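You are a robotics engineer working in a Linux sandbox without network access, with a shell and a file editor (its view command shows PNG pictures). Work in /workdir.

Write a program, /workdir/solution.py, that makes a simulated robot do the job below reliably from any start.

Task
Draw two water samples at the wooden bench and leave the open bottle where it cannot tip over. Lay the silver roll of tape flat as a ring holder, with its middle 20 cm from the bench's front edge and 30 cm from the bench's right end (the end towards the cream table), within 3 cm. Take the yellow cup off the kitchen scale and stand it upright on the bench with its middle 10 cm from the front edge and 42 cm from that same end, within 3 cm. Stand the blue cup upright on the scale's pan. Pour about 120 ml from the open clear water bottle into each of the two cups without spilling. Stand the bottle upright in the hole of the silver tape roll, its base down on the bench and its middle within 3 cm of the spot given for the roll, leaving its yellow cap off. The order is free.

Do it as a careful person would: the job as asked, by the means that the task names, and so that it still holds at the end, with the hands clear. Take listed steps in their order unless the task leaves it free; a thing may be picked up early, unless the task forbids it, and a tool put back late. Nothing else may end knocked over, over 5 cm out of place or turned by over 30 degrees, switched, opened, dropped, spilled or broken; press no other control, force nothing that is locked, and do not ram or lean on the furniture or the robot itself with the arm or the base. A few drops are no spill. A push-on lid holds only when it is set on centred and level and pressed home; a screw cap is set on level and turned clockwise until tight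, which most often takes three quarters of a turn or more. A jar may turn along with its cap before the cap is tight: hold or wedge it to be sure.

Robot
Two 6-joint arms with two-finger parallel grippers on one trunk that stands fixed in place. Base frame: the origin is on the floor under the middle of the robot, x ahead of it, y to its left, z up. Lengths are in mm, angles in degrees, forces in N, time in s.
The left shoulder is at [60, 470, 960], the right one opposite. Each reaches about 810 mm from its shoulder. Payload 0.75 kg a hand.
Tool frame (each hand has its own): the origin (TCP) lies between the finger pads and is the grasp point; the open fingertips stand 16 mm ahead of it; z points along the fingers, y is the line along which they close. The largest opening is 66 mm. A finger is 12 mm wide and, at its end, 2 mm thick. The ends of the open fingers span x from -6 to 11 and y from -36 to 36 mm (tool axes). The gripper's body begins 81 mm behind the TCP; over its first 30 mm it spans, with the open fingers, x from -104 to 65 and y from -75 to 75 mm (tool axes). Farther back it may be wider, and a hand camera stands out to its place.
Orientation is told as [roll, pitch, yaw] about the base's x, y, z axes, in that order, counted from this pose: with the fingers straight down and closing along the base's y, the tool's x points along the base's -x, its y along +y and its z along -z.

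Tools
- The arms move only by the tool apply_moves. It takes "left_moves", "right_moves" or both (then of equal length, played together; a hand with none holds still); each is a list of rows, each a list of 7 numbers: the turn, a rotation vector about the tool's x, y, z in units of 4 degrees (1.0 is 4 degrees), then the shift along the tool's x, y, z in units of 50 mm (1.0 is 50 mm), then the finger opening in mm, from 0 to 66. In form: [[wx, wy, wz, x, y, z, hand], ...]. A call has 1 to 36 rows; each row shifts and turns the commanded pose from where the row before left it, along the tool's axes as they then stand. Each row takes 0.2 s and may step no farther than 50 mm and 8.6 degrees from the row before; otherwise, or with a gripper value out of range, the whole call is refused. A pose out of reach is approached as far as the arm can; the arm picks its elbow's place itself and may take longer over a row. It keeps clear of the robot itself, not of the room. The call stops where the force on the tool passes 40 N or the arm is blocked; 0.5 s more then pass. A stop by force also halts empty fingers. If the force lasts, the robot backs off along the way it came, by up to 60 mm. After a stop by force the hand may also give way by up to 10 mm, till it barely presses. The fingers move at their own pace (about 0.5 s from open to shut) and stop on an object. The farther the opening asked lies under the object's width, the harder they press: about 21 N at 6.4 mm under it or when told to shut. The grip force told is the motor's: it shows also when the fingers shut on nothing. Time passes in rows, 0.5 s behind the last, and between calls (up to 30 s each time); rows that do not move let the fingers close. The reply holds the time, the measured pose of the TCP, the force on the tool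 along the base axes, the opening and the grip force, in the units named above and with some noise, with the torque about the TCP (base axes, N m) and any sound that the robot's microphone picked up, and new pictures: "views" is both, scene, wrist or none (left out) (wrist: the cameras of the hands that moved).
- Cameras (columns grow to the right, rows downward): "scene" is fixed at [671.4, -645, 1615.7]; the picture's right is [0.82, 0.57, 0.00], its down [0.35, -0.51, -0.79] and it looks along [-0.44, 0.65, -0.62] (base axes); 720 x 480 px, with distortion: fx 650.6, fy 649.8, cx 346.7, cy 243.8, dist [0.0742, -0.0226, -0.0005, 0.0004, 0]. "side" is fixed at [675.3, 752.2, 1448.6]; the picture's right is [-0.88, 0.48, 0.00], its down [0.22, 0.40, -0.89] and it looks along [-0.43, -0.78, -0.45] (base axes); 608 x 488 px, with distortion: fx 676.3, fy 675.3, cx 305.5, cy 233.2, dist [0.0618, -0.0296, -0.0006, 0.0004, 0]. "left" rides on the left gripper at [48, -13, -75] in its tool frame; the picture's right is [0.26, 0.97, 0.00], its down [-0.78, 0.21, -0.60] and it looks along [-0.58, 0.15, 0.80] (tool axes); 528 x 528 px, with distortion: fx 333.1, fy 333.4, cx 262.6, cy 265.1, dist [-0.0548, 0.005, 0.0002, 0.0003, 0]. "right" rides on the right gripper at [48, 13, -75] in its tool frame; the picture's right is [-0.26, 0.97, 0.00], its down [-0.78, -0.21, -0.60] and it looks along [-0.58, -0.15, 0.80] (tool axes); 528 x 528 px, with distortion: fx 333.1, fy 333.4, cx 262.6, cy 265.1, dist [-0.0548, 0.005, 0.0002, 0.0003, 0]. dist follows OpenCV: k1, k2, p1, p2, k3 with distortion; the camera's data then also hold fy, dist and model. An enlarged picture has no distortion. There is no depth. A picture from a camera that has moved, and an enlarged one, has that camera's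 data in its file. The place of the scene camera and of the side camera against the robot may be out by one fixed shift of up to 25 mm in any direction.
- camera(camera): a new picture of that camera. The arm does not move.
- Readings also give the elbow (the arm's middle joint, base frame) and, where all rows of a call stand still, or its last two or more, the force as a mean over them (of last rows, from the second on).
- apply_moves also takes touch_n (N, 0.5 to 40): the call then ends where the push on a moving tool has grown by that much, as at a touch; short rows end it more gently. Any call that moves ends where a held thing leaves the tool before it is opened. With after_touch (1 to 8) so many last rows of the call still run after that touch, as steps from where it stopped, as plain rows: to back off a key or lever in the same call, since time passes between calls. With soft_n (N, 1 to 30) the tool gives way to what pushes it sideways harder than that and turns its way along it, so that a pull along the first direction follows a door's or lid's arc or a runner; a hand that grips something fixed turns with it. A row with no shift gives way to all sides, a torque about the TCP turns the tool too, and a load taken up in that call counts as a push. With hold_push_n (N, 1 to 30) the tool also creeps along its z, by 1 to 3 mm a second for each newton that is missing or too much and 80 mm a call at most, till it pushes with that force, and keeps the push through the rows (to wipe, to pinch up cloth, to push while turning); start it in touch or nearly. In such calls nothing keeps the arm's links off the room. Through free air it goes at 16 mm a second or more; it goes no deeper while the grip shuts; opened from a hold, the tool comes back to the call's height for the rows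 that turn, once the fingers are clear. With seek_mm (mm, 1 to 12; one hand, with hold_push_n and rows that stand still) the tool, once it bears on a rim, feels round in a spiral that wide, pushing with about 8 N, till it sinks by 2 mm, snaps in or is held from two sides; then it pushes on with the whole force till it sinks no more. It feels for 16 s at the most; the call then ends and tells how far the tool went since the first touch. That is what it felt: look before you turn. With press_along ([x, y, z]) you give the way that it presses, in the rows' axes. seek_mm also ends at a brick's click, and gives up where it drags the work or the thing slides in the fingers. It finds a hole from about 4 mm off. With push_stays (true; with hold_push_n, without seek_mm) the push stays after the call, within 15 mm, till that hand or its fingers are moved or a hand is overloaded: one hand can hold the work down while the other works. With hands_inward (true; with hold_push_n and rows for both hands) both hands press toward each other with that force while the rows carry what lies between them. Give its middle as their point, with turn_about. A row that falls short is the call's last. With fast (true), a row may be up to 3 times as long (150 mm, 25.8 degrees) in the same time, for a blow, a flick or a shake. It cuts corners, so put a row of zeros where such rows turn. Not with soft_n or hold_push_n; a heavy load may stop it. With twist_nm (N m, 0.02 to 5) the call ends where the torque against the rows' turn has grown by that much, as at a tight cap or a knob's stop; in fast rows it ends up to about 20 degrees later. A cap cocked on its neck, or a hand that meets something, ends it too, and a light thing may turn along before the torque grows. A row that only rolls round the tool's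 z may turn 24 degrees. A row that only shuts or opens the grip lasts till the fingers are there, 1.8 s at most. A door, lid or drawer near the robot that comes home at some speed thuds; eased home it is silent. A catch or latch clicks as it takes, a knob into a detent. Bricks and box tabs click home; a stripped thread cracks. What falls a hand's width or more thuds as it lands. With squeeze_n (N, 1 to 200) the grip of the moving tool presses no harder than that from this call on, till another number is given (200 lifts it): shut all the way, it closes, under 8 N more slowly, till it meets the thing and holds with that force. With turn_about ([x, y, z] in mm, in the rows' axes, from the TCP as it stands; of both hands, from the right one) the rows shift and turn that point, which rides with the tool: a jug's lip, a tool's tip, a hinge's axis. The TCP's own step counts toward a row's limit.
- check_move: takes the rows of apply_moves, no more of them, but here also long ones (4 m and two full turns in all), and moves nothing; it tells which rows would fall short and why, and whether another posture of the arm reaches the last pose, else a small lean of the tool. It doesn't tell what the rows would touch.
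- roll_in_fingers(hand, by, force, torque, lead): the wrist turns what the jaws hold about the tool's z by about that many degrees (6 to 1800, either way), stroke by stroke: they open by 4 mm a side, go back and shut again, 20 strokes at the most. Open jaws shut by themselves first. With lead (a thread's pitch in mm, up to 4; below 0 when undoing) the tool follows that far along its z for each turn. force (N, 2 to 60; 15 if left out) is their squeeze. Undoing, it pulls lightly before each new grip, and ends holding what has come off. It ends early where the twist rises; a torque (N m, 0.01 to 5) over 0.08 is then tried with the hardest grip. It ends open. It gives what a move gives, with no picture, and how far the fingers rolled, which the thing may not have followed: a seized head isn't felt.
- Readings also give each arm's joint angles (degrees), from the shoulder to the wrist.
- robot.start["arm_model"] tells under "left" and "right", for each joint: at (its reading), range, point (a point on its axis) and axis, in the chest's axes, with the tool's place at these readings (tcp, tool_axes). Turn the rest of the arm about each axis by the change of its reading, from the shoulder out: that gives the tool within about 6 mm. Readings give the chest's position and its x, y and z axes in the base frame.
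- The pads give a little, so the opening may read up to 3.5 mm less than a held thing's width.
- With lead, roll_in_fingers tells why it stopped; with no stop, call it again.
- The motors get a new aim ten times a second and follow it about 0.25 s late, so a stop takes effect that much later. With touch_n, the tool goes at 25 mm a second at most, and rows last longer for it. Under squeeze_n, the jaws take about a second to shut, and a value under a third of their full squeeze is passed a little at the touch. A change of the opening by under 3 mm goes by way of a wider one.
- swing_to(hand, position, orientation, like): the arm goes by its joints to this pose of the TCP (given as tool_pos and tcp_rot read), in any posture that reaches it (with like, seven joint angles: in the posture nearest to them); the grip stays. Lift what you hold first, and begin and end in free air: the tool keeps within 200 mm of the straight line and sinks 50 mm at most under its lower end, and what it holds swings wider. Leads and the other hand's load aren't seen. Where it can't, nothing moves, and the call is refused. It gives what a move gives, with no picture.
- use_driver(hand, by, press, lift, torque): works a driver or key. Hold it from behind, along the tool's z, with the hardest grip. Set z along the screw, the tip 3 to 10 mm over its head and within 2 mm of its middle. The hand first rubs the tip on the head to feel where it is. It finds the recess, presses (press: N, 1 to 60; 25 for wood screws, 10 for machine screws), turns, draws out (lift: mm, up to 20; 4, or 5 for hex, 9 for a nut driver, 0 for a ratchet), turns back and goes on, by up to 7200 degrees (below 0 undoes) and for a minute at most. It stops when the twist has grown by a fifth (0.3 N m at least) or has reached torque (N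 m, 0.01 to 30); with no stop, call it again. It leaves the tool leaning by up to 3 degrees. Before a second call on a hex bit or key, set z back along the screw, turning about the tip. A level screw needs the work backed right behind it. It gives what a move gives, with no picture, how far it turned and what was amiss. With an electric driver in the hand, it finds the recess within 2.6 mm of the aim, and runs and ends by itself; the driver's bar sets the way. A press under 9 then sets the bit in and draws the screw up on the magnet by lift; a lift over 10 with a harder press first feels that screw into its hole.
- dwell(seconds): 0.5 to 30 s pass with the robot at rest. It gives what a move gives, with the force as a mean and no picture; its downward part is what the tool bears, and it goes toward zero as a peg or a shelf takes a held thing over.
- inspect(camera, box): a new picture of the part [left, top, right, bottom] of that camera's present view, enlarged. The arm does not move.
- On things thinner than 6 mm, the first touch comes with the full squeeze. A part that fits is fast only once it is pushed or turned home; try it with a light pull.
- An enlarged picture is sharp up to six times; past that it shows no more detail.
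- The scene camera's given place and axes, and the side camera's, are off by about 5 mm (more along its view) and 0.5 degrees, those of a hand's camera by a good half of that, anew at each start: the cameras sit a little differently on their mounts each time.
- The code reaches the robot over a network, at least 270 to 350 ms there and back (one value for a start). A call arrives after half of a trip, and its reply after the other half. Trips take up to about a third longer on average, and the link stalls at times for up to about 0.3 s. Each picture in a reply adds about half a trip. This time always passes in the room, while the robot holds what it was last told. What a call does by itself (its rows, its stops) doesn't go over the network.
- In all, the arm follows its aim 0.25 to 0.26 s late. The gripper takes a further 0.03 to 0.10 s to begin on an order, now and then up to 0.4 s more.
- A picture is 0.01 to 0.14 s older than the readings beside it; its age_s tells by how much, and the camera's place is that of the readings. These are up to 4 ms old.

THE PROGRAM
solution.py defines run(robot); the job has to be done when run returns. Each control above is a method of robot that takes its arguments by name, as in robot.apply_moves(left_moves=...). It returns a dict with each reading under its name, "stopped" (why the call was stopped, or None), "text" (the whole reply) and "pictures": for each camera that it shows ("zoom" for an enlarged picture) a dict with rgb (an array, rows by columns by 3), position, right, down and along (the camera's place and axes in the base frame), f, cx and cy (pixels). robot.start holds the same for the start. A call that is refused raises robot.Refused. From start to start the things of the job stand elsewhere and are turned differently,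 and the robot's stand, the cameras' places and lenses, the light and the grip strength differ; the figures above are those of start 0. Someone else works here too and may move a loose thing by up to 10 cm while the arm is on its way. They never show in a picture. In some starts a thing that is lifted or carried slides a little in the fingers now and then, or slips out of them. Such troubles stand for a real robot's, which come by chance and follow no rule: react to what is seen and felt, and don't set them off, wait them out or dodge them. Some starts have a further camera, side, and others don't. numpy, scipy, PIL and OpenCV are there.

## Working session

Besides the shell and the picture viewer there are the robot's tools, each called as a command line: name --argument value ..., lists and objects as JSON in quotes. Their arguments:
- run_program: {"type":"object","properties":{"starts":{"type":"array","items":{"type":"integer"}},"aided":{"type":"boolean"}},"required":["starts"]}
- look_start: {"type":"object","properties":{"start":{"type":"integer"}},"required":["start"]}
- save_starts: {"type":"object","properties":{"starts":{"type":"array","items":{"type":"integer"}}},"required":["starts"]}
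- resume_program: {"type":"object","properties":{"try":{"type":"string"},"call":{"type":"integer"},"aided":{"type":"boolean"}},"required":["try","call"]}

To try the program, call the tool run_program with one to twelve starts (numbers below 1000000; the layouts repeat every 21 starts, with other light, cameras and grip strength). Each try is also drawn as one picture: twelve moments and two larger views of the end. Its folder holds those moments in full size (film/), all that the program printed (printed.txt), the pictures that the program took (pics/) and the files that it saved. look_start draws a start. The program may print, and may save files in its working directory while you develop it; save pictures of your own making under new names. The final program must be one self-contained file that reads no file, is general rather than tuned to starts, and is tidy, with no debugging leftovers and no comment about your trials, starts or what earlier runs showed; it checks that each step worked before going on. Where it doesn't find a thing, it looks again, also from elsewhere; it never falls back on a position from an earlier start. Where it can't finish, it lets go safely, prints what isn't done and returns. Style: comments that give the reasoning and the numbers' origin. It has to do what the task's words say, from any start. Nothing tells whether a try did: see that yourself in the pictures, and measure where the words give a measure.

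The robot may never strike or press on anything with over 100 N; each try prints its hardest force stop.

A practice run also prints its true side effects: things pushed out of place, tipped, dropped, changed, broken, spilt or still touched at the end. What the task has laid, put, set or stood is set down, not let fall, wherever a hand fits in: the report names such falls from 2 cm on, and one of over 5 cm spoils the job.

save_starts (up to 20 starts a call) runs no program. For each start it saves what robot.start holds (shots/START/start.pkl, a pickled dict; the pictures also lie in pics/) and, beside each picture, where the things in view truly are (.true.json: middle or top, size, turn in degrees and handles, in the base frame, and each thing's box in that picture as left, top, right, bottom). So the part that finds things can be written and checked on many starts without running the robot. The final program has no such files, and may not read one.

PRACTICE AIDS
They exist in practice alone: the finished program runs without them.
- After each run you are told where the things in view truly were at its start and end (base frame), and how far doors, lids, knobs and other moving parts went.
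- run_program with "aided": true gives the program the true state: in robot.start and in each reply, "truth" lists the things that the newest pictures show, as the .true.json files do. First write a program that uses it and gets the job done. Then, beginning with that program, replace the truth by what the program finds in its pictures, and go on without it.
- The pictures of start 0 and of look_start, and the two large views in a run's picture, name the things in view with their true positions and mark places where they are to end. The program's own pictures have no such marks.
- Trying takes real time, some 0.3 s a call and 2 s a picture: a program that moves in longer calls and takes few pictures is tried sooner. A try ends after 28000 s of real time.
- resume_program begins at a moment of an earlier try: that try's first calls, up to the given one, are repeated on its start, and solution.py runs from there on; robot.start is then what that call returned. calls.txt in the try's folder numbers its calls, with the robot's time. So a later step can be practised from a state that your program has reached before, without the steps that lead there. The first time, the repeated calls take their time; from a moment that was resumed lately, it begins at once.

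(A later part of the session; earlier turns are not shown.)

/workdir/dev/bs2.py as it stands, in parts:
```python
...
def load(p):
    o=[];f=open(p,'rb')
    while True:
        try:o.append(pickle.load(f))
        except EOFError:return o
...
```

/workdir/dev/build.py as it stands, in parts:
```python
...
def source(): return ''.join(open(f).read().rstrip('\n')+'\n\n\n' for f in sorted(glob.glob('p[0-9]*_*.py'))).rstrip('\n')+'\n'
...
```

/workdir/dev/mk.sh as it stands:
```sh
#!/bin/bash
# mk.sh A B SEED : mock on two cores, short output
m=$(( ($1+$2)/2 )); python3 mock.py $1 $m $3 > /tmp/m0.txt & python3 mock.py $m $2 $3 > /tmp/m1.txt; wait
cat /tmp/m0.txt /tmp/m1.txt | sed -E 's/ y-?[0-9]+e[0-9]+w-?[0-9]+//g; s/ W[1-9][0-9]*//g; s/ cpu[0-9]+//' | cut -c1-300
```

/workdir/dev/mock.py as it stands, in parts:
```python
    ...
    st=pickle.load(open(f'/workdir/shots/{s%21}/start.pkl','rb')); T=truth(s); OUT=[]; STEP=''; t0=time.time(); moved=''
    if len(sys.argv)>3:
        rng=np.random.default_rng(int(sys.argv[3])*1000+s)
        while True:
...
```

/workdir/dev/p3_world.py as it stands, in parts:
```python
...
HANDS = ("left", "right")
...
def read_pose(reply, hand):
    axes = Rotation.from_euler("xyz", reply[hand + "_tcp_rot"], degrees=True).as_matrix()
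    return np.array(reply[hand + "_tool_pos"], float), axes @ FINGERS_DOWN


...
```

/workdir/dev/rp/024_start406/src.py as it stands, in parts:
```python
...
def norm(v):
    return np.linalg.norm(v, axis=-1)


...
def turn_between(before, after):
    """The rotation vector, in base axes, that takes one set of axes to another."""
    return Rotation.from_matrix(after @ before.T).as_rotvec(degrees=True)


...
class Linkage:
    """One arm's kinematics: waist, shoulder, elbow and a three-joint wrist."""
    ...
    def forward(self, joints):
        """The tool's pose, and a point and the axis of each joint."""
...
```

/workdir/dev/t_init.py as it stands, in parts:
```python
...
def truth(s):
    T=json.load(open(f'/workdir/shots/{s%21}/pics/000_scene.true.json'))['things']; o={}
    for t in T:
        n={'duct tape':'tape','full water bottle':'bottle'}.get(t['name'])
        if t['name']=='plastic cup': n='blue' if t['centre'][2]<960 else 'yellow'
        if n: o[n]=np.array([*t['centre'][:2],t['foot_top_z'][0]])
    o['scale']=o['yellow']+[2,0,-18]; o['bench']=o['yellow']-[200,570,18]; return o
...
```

```bash
cd /workdir/dev; export OMP_NUM_THREADS=1 OPENBLAS_NUM_THREADS=1; python3 - <<'E'
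s=open('mock.py').read()
if 'CORNER' not in s:
    s=s.replace("    if len(sys.argv)>3:\n","    if os.environ.get('CORNER'):\n        d=np.r_[np.array(os.environ['CORNER'].split(','),float)-T['bench'][:2],0]; T={n:p+d for n,p in T.items()}\n    if len(sys.argv)>3:\n",1)
    open('mock.py','w').write(s)
E
for c in 298,-550 298,-400 348,-450 348,-500 198,-500 248,-600 248,-400 198,-450; do echo "== $c"; CORNER=$c ./mk.sh 0 6 > /dev/null; cat /tmp/m0.txt /tmp/m1.txt | sed -E 's/ S[rl]//g; s/ W[1-9][0-9]*//g; s/ cpu[0-9]+//; s/\[ *[0-9]+\. -[0-9]+\.\]//' | cut -c1-260; done
```

```text
== 298,-550
0   |tape -1,88,32 y27e72w78 |pour y44e87w-25 |holster y27e129w-34 |yellow 1,42,-46 y-45e51w42 |blue 1,50,-60 y-44e53w52 |pour y51e74w-25 |holster y27e129w-34 |withdraw {'put:yellow': -6} 223s 93c
1   |tape -1,88,32 y27e72w78 |pour y48e84w-26 |holster y27e129w-34 |yellow 1,42,-46 y-61e46w43 |blue 1,50,-60 y-45e53w52 |pour y43e82w-22 |holster y27e129w-34 |withdraw {'put:yellow': -2} 224s 93c
2   |tape -1,88,28 y27e68w78 |pour y48e79w-26 |holster y27e125w-34 |yellow 1,42,-46 y-45e51w42 |blue 1,50,-60 y-44e53w52 |pour y43e78w-22 |holster y27e125w-34 |withdraw {'put:yellow': -7} 232s 97c
3   |tape -1,88,36 y27e72w78 |pour y48e84w-26 |holster y27e129w-34 |yellow 1,42,-46 y-45e51w42 |blue 1,50,-60 y-45e53w52 |pour y31e90w-24 |holster y27e129w-34 |withdraw {'put:yellow': -7} 223s 93c
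4   |tape -1,88,36 y27e72w78 |pour y44e87w-25 |holster y27e129w-34 |yellow 1,42,-46 y-45e51w42 |blue 1,50,-60 y-45e53w52 |pour y51e74w-25 |holster y27e129w-34 |withdraw {'put:yellow': -7} 225s 93c
5   |tape -1,88,32 y27e72w78 |pour y52e80w-28 |holster y27e129w-34 |yellow TROUBLE there is no room to move the yellow cup <module>>work><lambda>>bring>put>grasp>straddle>plan_pinch{'left': array([ 69.,  41.,  43., -29.,  54.,  39.]), 'right': array([ 27.,   9
== 298,-400
0   |tape -1,75,47 y40e57w71 |pour y24e58w-33 |holster y40e111w-29 |yellow 1,75,-34 y-45e55w78 |blue 1,75,-50 y-33e54w81 |pour y26e51w-26 |holster y40e111w-29 |withdraw {} 228s 96c
1   |tape -1,75,49 y40e58w71 |pour y24e58w-33 |holster y40e111w-29 |yellow 1,75,-34 y-45e55w78 |blue 1,75,-50 y-33e54w81 |pour y26e51w-26 |holster y40e111w-29 |withdraw {} 228s 96c
2   |tape 1,75,44 y40e53w71 |pour y24e54w-33 |holster y40e106w-29 |yellow 1,75,-34 y-45e55w78 |blue 1,75,-50 y-33e54w81 |pour y26e47w-26 |holster y40e107w-29 |withdraw {} 227s 96c
3   |tape -1,75,51 y40e58w71 |pour y24e59w-33 |holster y40e111w-29 |yellow 1,75,-34 y-45e55w78 |blue 1,75,-50 y-33e54w81 |pour y26e52w-26 |holster y40e111w-29 |withdraw {} 229s 96c
4   |tape 1,75,51 y40e58w71 |pour y24e58w-33 |holster y40e111w-29 |yellow 1,75,-34 y-45e55w78 |blue 1,75,-50 y-33e54w81 |pour y26e51w-26 |holster y40e111w-29 |withdraw {} 230s 96c
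5   |tape -1,75,47 y40e58w71 |pour y24e59w-33 |holster y40e111w-29 |yellow 1,75,-34 y-45e55w78 |blue 1,75,-51 y-33e54w81 |pour y26e52w-26 |holster y40e111w-29 |withdraw {} 228s 96c
== 348,-450
0   |tape -1,75,39 y33e53w73 |pour y18e63w-34 |holster y33e108w-28 |yellow 1,58,-36 y-36e53w59 |blue 1,58,-49 y-27e55w61 |pour y17e56w-32 |holster y33e108w-29 |withdraw {} 227s 96c
1   |tape -1,75,40 y33e53w73 |pour y18e63w-34 |holster y33e108w-28 |yellow 1,58,-36 y-36e53w60 |blue 1,58,-49 y-27e55w61 |pour y17e56w-32 |holster y33e108w-29 |withdraw {} 228s 96c
2   |tape 1,75,36 y41e52w72 |pour y18e59w34 |holster TROUBLE there is no free way for what the hand holds <module>>work><lambda>>bring>holster>carry>route{'left': array([50.,  1., 98.,  3., 31., -4.]), 'right': array([  50.,   48.,   59., -108.,   34.,  114.])
3   |tape -1,75,42 y33e53w73 |pour y18e63w-34 |holster y33e108w-28 |yellow 1,58,-36 y-36e53w59 |blue 1,58,-49 y-27e55w61 |pour y17e56w-32 |holster y33e108w-29 |withdraw {} 228s 96c
4   |tape -1,75,42 y33e53w73 |pour y18e63w-34 |holster y33e108w-28 |yellow 1,58,-36 y-36e53w59 |blue 1,58,-49 y-27e55w61 |pour y17e56w-32 |holster y33e108w-29 |withdraw {} 229s 96c
5   |tape -1,75,39 y33e53w73 |pour y18e63w-34 |holster y33e108w-28 |yellow 1,58,-36 y-36e53w59 |blue 1,58,-50 y-27e55w61 |pour y17e56w-32 |holster y33e108w-29 |withdraw {} 228s 96c
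== 348,-500
0   |tape -1,88,34 y5e53w87 |pour y28e75w-23 |holster y29e114w-30 |yellow -1,42,-39 y-55e54w40 |blue 1,50,-52 y-30e54w51 |pour y19e71w-29 |holster y29e114w-31 |withdraw {} 231s 96c
1   |tape 1,88,34 y69e58w85 |pour y12e77w-41 |holster W0 y29e114w-30 |yellow -1,42,-39 y-55e54w40 |blue 1,50,-53 y-30e54w51 |pour y19e71w-29 |holster y29e114w-31 |withdraw {} 228s 96c
2   |tape 1,88,31 y61e51w86 |pour y16e73w-36 |holster W0 y29e110w-30 |yellow -1,42,-39 y-55e54w40 |blue 1,50,-52 y-30e54w51 |pour y19e67w-29 |holster y29e110w-31 |withdraw {} 228s 96c
3   |tape 1,88,38 y69e58w85 |pour y16e77w-36 |holster W0 y29e114w-30 |yellow -1,42,-39 y-55e54w40 |blue 1,50,-53 y-30e54w51 |pour y19e72w-29 |holster y29e115w-31 |withdraw {} 229s 96c
4   |tape 1,88,37 y69e58w85 |pour y20e77w-31 |holster W0 y29e114w-30 |yellow -1,42,-39 y-55e54w40 |blue 1,50,-53 y-30e54w51 |pour y19e71w-29 |holster y29e114w-31 |withdraw {} 230s 96c
5   |tape 1,88,34 y77e60w84 |pour y16e77w-36 |holster W0 y29e114w-30 |yellow -1,42,-39 y-55e54w40 |blue 1,50,-53 y-30e54w51 |pour y19e71w-29 |holster y29e114w-31 |withdraw {} 229s 96c
== 198,-500
0   |tape -1,88,48 y39e90w72 |pour y66e82w-32 |holster y39e140w-35 |yellow 1,66,-50 y-59e53w69 |blue 1,75,-67 y-48e59w79 |pour y40e96w-27 |holster y39e140w-36 |withdraw {} 236s 97c
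1   |tape -1,88,50 y39e90w72 |pour y50e96w-27 |holster y39e140w-35 |yellow 1,66,-50 y-59e53w69 |blue 1,75,-67 y-48e59w79 |pour y64e77w-30 |holster y39e140w-36 |withdraw {} 237s 97c
2   |tape -1,88,43 y39e86w72 |pour y62e82w-30 |holster y39e136w-35 |yellow 1,66,-50 y-59e53w69 |blue 1,75,-67 y-48e59w79 |pour y40e92w-27 |holster y39e136w-36 |withdraw {} 235s 97c
3   |tape -1,88,53 y39e90w72 |pour y58e90w-29 |holster y39e140w-35 |yellow 1,66,-50 y-59e53w69 |blue 1,75,-67 y-48e59w79 |pour y56e85w-26 |holster y39e140w-36 |withdraw {} 237s 97c
4   |tape -1,88,54 y39e90w72 |pour y50e96w-27 |holster y39e140w-35 |yellow 1,66,-50 y-59e53w69 |blue 1,75,-67 y-48e59w79 |pour y52e89w-25 |holster y39e140w-36 |withdraw {} 236s 97c
5   |tape -1,88,48 y39e90w72 |pour y50e96w-27 |holster y39e140w-35 |yellow 1,66,-50 y-59e53w69 |blue 1,75,-68 y-48e59w79 |pour y52e89w-25 |holster y39e140w-36 |withdraw {} 237s 97c
== 248,-600
0   |tape -1,88,29 y24e92w71 |pour y69e83w-46 |holster y24e142w-35 |yellow TROUBLE there is no room to move the yellow cup <module>>work><lambda>>bring>put>grasp>straddle>plan_pinch{'left': array([62., 27., 64.,  2., 39., -2.]), 'right': array([ 24.,  -1., 146
1   |tape -1,88,29 y24e92w71 |pour y57e96w-38 |holster y24e142w-35 |yellow TROUBLE there is no room to move the yellow cup <module>>work><lambda>>bring>put>grasp>straddle>plan_pinch{'left': array([ 76.,  35.,  51., -31.,  53.,  42.]), 'right': array([ 24.,  -1
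2   |tape -1,88,25 y24e88w71 |pour y69e79w-46 |holster y24e138w-35 |yellow TROUBLE there is no room to move the yellow cup <module>>work><lambda>>bring>put>grasp>straddle>plan_pinch{'left': array([62., 27., 64.,  2., 39., -2.]), 'right': array([ 24.,   3., 142
3   |tape -1,88,34 y24e92w71 |pour y61e92w-40 |holster y24e142w-35 |yellow TROUBLE there is no room to move the yellow cup <module>>work><lambda>>bring>put>grasp>straddle>plan_pinch{'left': array([ 76.,  35.,  51., -31.,  54.,  42.]), 'right': array([ 24.,  -1
4   |tape -1,88,33 y24e92w71 |pour y21e116w-42 |holster W0 y24e142w-35 |yellow TROUBLE there is no room to move the yellow cup <module>>work><lambda>>bring>put>grasp>straddle>plan_pinch{'left': array([62., 15., 79.,  2., 36., -3.]), 'right': array([ 24.,  -1.,
5   |tape -1,88,29 y24e92w71 |pour y33e112w-34 |holster y24e142w-35 |yellow TROUBLE there is no room to move the yellow cup <module>>work><lambda>>bring>put>grasp>straddle>plan_pinch{'left': array([ 76.,  35.,  51., -31.,  54.,  42.]), 'right': array([ 24.,  -
== 248,-400
0   |tape -1,88,52 y44e54w86 |pour y27e70w-35 |holster y44e119w-32 |yellow 1,88,-23 y-25e56w90 |blue 1,88,-55 y-28e55w94 |pour y25e65w-33 |holster y44e119w-32 |withdraw {} 235s 98c
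1   |tape -1,88,54 y44e54w86 |pour y27e70w-35 |holster y44e119w-32 |yellow 1,88,-23 y-25e56w90 |blue 1,88,-55 y-28e55w94 |pour y25e65w-33 |holster y44e119w-32 |withdraw {} 235s 98c
2   |tape 1,88,48 y60e56w84 |pour y27e66w35 |holster TROUBLE there is no free way for what the hand holds <module>>work><lambda>>bring>holster>carry>route{'left': array([ 81.,  -8., 108., -45.,  50.,  66.]), 'right': array([  59.,   44.,   66., -113.,   35.,  
3   |tape -1,88,55 y44e54w86 |pour y27e70w-35 |holster y44e119w-32 |yellow 1,88,-23 y-25e56w90 |blue 1,88,-55 y-28e55w94 |pour y25e65w-33 |holster y44e119w-32 |withdraw {} 235s 98c
4   |tape -1,88,57 y44e54w86 |pour y27e70w-35 |holster y44e119w-32 |yellow 1,88,-23 y-25e56w90 |blue 1,88,-55 y-28e55w94 |pour y25e65w-33 |holster y44e119w-32 |withdraw {} 236s 98c
5   |tape -1,88,52 y44e54w86 |pour y27e70w-35 |holster y44e119w-32 |yellow -1,88,-53 y-89e56w90 |blue 1,88,-56 y-28e55w94 |pour y25e65w-33 |holster y44e119w-32 |withdraw {} 237s 98c
== 198,-450
0   |tape -1,88,53 y43e80w75 |pour y36e82w-28 |holster y35e126w-14 |yellow 1,75,-46 y-65e56w79 |blue 1,88,-65 y-44e55w95 |pour y35e78w-26 |holster y35e126w-14 |withdraw {} 240s 100c
1   |tape -1,88,55 y43e80w75 |pour y44e88w-25 |holster y43e134w-35 |yellow 1,75,-46 y-65e55w79 |blue 1,88,-65 y-44e54w95 |pour y23e89w-42 |holster y43e134w-35 |withdraw {} 229s 95c
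2   |tape -1,88,48 y43e76w75 |pour y32e79w32 |holster y35e121w14 |yellow 1,75,-46 y-65e56w79 |blue 1,88,-65 y-44e55w95 |pour y19e75w44 |holster y35e122w14 |withdraw {} 234s 98c
3   |tape -1,88,57 y43e80w75 |pour y44e88w-25 |holster y43e134w-35 |yellow 1,75,-46 y-65e56w79 |blue 1,88,-65 y-44e55w95 |pour y43e84w-22 |holster y43e134w-35 |withdraw {} 227s 93c
4   |tape -1,88,59 y43e80w75 |pour y64e72w-25 |holster y43e134w-35 |yellow 1,75,-46 y-65e56w79 |blue 1,88,-65 y-44e55w95 |pour y35e87w-29 |holster y43e134w-35 |withdraw {} 227s 93c
5   |tape -1,88,53 y43e80w75 |pour y48e86w-23 |holster y43e134w-35 |yellow 1,75,-46 y-65e56w79 |blue 1,88,-65 y-44e55w95 |pour y43e84w-22 |holster y43e134w-35 |withdraw {} 225s 93c
```

```bash
cd /workdir/dev; export OMP_NUM_THREADS=1 OPENBLAS_NUM_THREADS=1; python3 - <<'E'
import pickle,build,numpy as np,json
exec(build.source()); exec('def truth'+open('t_init.py').read().split('def truth')[1].split("if __name__")[0])
np.set_printoptions(precision=0,suppress=True,linewidth=200)
for s in range(21):
    st=pickle.load(open(f'/workdir/shots/{s}/start.pkl','rb')); T=truth(s)
    print(s,np.array(st['chest position']),np.array(st['right_tool_pos']),T['bench'][:2],{n:(T[n]-T['bench'])[:2] for n in ('tape','bottle','blue','scale')})
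print(Linkage(st,'right').limits)
E
```

```text
0 [ -0.  -0. 960.] [ 300. -470. 1158.] [ 298. -450.] {'tape': array([ 97., 290.]), 'bottle': array([241., 414.]), 'blue': array([ 42., 540.]), 'scale': array([202., 570.])}
1 [  0.   0. 960.] [ 301. -470. 1158.] [ 298. -450.] {'tape': array([ 64., 272.]), 'bottle': array([248., 425.]), 'blue': array([ 42., 540.]), 'scale': array([202., 570.])}
2 [ -0.   0. 960.] [ 266. -233. 1227.] [ 248. -550.] {'tape': array([123., 274.]), 'bottle': array([267., 419.]), 'blue': array([ 42., 540.]), 'scale': array([202., 570.])}
3 [ -0.   0. 960.] [ 300. -471. 1158.] [ 248. -500.] {'tape': array([ 75., 310.]), 'bottle': array([245., 431.]), 'blue': array([ 42., 540.]), 'scale': array([202., 570.])}
4 [  0.   0. 960.] [ 300. -470. 1159.] [ 248. -500.] {'tape': array([ 44., 283.]), 'bottle': array([248., 435.]), 'blue': array([ 42., 540.]), 'scale': array([202., 570.])}
5 [ -0.   0. 960.] [ 300. -470. 1158.] [ 298. -450.] {'tape': array([ 90., 286.]), 'bottle': array([247., 420.]), 'blue': array([ 42., 528.]), 'scale': array([202., 570.])}
6 [ -0.  -0. 960.] [ 300. -470. 1158.] [ 298. -500.] {'tape': array([ 74., 276.]), 'bottle': array([245., 423.]), 'blue': array([ 33., 529.]), 'scale': array([202., 570.])}
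7 [  0.   0. 960.] [ 300. -470. 1158.] [ 298. -500.] {'tape': array([115., 291.]), 'bottle': array([240., 422.]), 'blue': array([ 38., 536.]), 'scale': array([202., 570.])}
8 [  0.   0. 960.] [ 301. -470. 1158.] [ 248. -450.] {'tape': array([ 56., 298.]), 'bottle': array([262., 426.]), 'blue': array([ 36., 560.]), 'scale': array([202., 570.])}
9 [ -0.  -0. 960.] [ 301. -470. 1158.] [ 248. -500.] {'tape': array([ 64., 277.]), 'bottle': array([262., 422.]), 'blue': array([ 42., 540.]), 'scale': array([202., 570.])}
10 [  0.   0. 960.] [ 301. -470. 1158.] [ 298. -450.] {'tape': array([ 72., 290.]), 'bottle': array([203., 406.]), 'blue': array([ 42., 540.]), 'scale': array([202., 570.])}
11 [ -0.   0. 960.] [ 300. -471. 1158.] [ 298. -500.] {'tape': array([101., 304.]), 'bottle': array([246., 428.]), 'blue': array([ 30., 547.]), 'scale': array([202., 570.])}
12 [  0.  -0. 960.] [ 300. -470. 1158.] [ 248. -450.] {'tape': array([131., 276.]), 'bottle': array([266., 431.]), 'blue': array([ 42., 540.]), 'scale': array([202., 570.])}
13 [ -0.  -0. 960.] [ 301. -470. 1158.] [ 248. -500.] {'tape': array([ 82., 308.]), 'bottle': array([253., 429.]), 'blue': array([ 39., 530.]), 'scale': array([202., 570.])}
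14 [ -0.  -0. 960.] [ 300. -470. 1158.] [ 248. -500.] {'tape': array([ 77., 272.]), 'bottle': array([187., 419.]), 'blue': array([ 31., 532.]), 'scale': array([202., 570.])}
15 [  0.   0. 960.] [ 301. -470. 1158.] [ 298. -450.] {'tape': array([ 95., 305.]), 'bottle': array([228., 426.]), 'blue': array([ 33., 569.]), 'scale': array([202., 570.])}
16 [ -0.  -0. 960.] [ 301. -470. 1158.] [ 298. -450.] {'tape': array([ 48., 301.]), 'bottle': array([209., 417.]), 'blue': array([ 33., 569.]), 'scale': array([202., 570.])}
17 [ -0.  -0. 960.] [ 300. -470. 1158.] [ 298. -500.] {'tape': array([ 85., 292.]), 'bottle': array([197., 424.]), 'blue': array([ 37., 528.]), 'scale': array([202., 570.])}
18 [ -0.  -0. 960.] [ 301. -470. 1158.] [ 248. -450.] {'tape': array([ 69., 271.]), 'bottle': array([260., 424.]), 'blue': array([ 31., 564.]), 'scale': array([202., 570.])}
19 [ -0.  -0. 960.] [ 301. -470. 1158.] [ 248. -450.] {'tape': array([ 82., 280.]), 'bottle': array([247., 428.]), 'blue': array([ 42., 540.]), 'scale': array([202., 570.])}
20 [ -0.   0. 960.] [ 300. -470. 1159.] [ 298. -450.] {'tape': array([103., 302.]), 'bottle': array([208., 432.]), 'blue': array([ 40., 551.]), 'scale': array([202., 570.])}
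[[-175.  175.]
 [-104.   70.]
 [   2.  178.]
 [-175.  175.]
 [-105.  126.]
 [-175.  175.]]
```

```bash
cd /workdir/dev; export OMP_NUM_THREADS=1 OPENBLAS_NUM_THREADS=1; python3 - <<'E'
import pickle,build,numpy as np,json
exec(build.source())
np.set_printoptions(precision=1,suppress=True,linewidth=200)
for s in (0,2,23):
    st=pickle.load(open(f'/workdir/shots/{s}/start.pkl','rb'))
    for h in HANDS:
        L=Linkage(st,h); m=st['arm_model'][h]; q=np.array(st[h+'_joint angles'])[L.JOINTS]
        f=L.forward(q)[0]; r=read_pose(st,h)
        print(s,h,'at',np.array(m['at']),'sh',L.shoulder,'len',round(L.upper,1),round(L.fore,1),round(L.hand,1),'crank',round(L.crank,2),'fk err',f[0]-r[0],norm(turn_between(f[1],r[1])).round(2))
        if s==2 and h=='right': print(np.array(m['point']),np.array(m['axis']))
E
grep -E "swing|move right" ../runs/025_start422/log.txt | head -30 | cut -c1-150
```

```text
0 left at [  0.1 -19.3   0.   90.8  -0.1 108.9   0.1] sh [ 60.  469.9 960.1] len 305.8 300.0 199.7 crank 11.24 fk err [-0.1  0.   0.2] 0.07
0 right at [  0.1 -19.2   0.   90.8  -0.  108.8   0.1] sh [  60.  -470.1  960.1] len 305.9 300.0 199.7 crank 11.23 fk err [-0.   0.1 -0.1] 0.14
2 left at [  0.1 -19.3   0.   90.9  -0.1 108.9   0.1] sh [ 59.9 470.  960.1] len 305.9 300.0 199.7 crank 11.22 fk err [-0.2  0.2 -0.1] 0.11
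2 right at [ 49.    1.5   0.   54.4   0.1 124.6  48.9] sh [  59.9 -470.   960.1] len 305.9 300.0 199.8 crank 6.95 fk err [-15.2 -16.6   4.3] 0.18
[[  60.  -470.   -48. ]
 [  60.  -470.     0. ]
 [  60.  -470.     0. ]
 [ 104.2 -419.3  298.4]
 [ 212.9 -294.3  410.5]
 [ 267.3 -231.9  466.6]
 [ 266.7 -232.5  361.8]] [[ 0.   0.   1. ]
 [-0.8  0.7  0. ]
 [ 0.   0.   0. ]
 [-0.8  0.7  0. ]
 [ 0.5  0.6  0.6]
 [-0.8  0.7  0. ]
 [-0.  -0.  -1. ]]
23 left at [  0.1 -19.3   0.   90.9  -0.1 108.9   0.1] sh [ 60.  470.  960.1] len 305.9 300.0 199.7 crank 11.22 fk err [-0.   0.  -0.2] 0.11
23 right at [ 49.    2.    0.   53.8   0.1 124.7  48.9] sh [  60.  -470.   960.1] len 305.9 300.0 199.7 crank 6.76 fk err [-15.9 -17.5   4.6] 0.18
  3    19s   swing right [ 290. -215. 1190.]y50d88 err[ 1.3 -1.3 -4.6] 1.1deg q[ 48   1  63   0 114  -2] F8
  5    27s   swing left [ 255.  190. 1190.]y-55d88 err[ 1.9 -1.1 -0.7] 0.3deg q[ 56   0  64   0 114   0] F22
  7    32s   swing left [ 340.  270. 1190.]y-70d88 err[-1.3 -0.2 -2.5] 0.6deg q[ 33   2  61   3 117 -37] F6
  9    38s   swing right [ 330. -330. 1190.]y68d88 err[ 0.3  4.4 -4.8] 0.8deg q[ 26  -8  74   5 110 -36] F20
 12    51s   swing right [ 360. -380. 1190.]y-120d88 err[-1.2 -0.2 -1.8] 0.4deg q[ 17  -4  69   2 114 142] F21
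 15    64s   move right [ 393. -322. 1026.]y31d88 err[-1.7  1.8 -1.2] 0.5deg q[23 -1 98  4 79 -4] F3
 19    71s   move right [ 395. -321.  976.]y31d88 err[-0.4  1.8 -3. ] 0.4deg q[ 24   1 105   4  70  -4] F8
 24    81s   move right [ 396. -321.  934.]y31d88 err[-0.9  0.8 -0.2] 0.4deg q[ 24   4 110   3  62  -3] F6
 26    85s   move right [ 396. -320.  950.]y26d88 err[-1.8 -1.3 -1.3] 0.3deg q[ 23   3 108   3  65  -3] F12
 30    93s   move right [ 472. -293.  952.]y34d86 err[-1.8 -1.1 -4.2] 0.6deg q[22 16 89  4 69 -2] F10
 34   100s   move right [ 470. -293.  955.]y37d86 err[-2.5 -0.7 -1.9] 0.6deg q[22 16 89  4 68 -2] F5
 35   102s   move right [ 470. -293.  942.]y37d86 err[ 0.7 -0.   0.3] 0.3deg q[22 16 92  4 66 -2] F7
 36   104s   move right [ 470. -293.  937.]y37d86 err[ 0.4  0.5 -2.6] 0.3deg q[22 17 92  4 66 -2] F9
 37   106s   move right [ 469. -293.  937.]y40d85 err[-0.4  0.3 -2.1] 0.1deg q[22 17 92  4 66 -2] F9
 39   110s   move right [ 468. -293.  976.]y43d86 err[-0.7  1.6 -5.2] 1.0deg q[22 14 87  5 73 -3] F10
 40   113s   move right [ 451. -303. 1022.]y43d86 err[ 0.4  1.9 -6.9] 0.6deg q[22  9 85  5 80 -3] F9
 44   122s   move right [ 358. -342. 1162.]y46d85 err[ 0.5 -2.6 -0.1] 0.8deg q[ 21  -8  80   5 102  -2] F9
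 47   132s   swing right [ 412. -174. 1206.]y20d4 err[ 2.6  2.  -1.5] 0.4deg q[ 54 -15 114  87 -36 -76] F8
 48   136s   move right [ 412. -174. 1027.]y20d4 err[ 1.8  2.2 -0.6] 0.2deg q[ 54   2 134  49 -54 -25] F8
 52   143s   move right [ 446. -161. 1014.]y20d4 err[ 0.6 -1.1 -1.3] 0.4deg q[ 50   8 129  43 -53 -22] F13
 56   149s   move right [ 478. -150. 1002.]y20d4 err[-0.9  0.8  0.6] 0.3deg q[ 47  15 122  40 -51 -20] F14
 60   155s   move right [ 478. -150. 1002.]y20d4 err[0.1 0.6 2.2] 0.3deg q[ 47  15 122  40 -50 -20] F4
 61   157s   move right [ 478. -150. 1002.]y20d4 err[ 2.3 -1.9 -0.5] 0.4deg q[ 47  15 123  40 -51 -20] F14
 62   159s   move right [ 478. -150. 1002.]y20d4 err[-0.5 -0.3  0.6] 0.4deg q[ 47  15 122  40 -51 -20] F9
 63   161s   move right [ 490. -145. 1002.]y20d4 err[-0.5 -2.9 -1.1] 0.2deg q[ 46  16 120  40 -50 -20] F14
 64   162s   move right [ 490. -145. 1002.]y20d4 err[1.3 0.  1.8] 0.6deg q[ 46  16 119  40 -50 -21] F13
 65   165s   move right [ 513. -137. 1002.]y20d4 err[ 0.7  0.7 -1. ] 0.5deg q[ 45  19 115  39 -47 -21] F16
 72   180s   move right [ 514. -136. 1024.]y20d3 err[ 1.2 -0.9  1.1] 0.3deg q[ 44  18 113  41 -45 -23] F17
 76   191s   move right [ 565.  -29. 1036.]y67d4 err[-2.1 -3.9 -1.8] 0.4deg q[ 31  36  78 -64 -43  63] F23
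 81   199s   move right [ 566.  -29. 1036.]y67d4 err[ 1.8 -2.5 -0.5] 0.8deg q[ 31  36  78 -63 -43  62] F7
```

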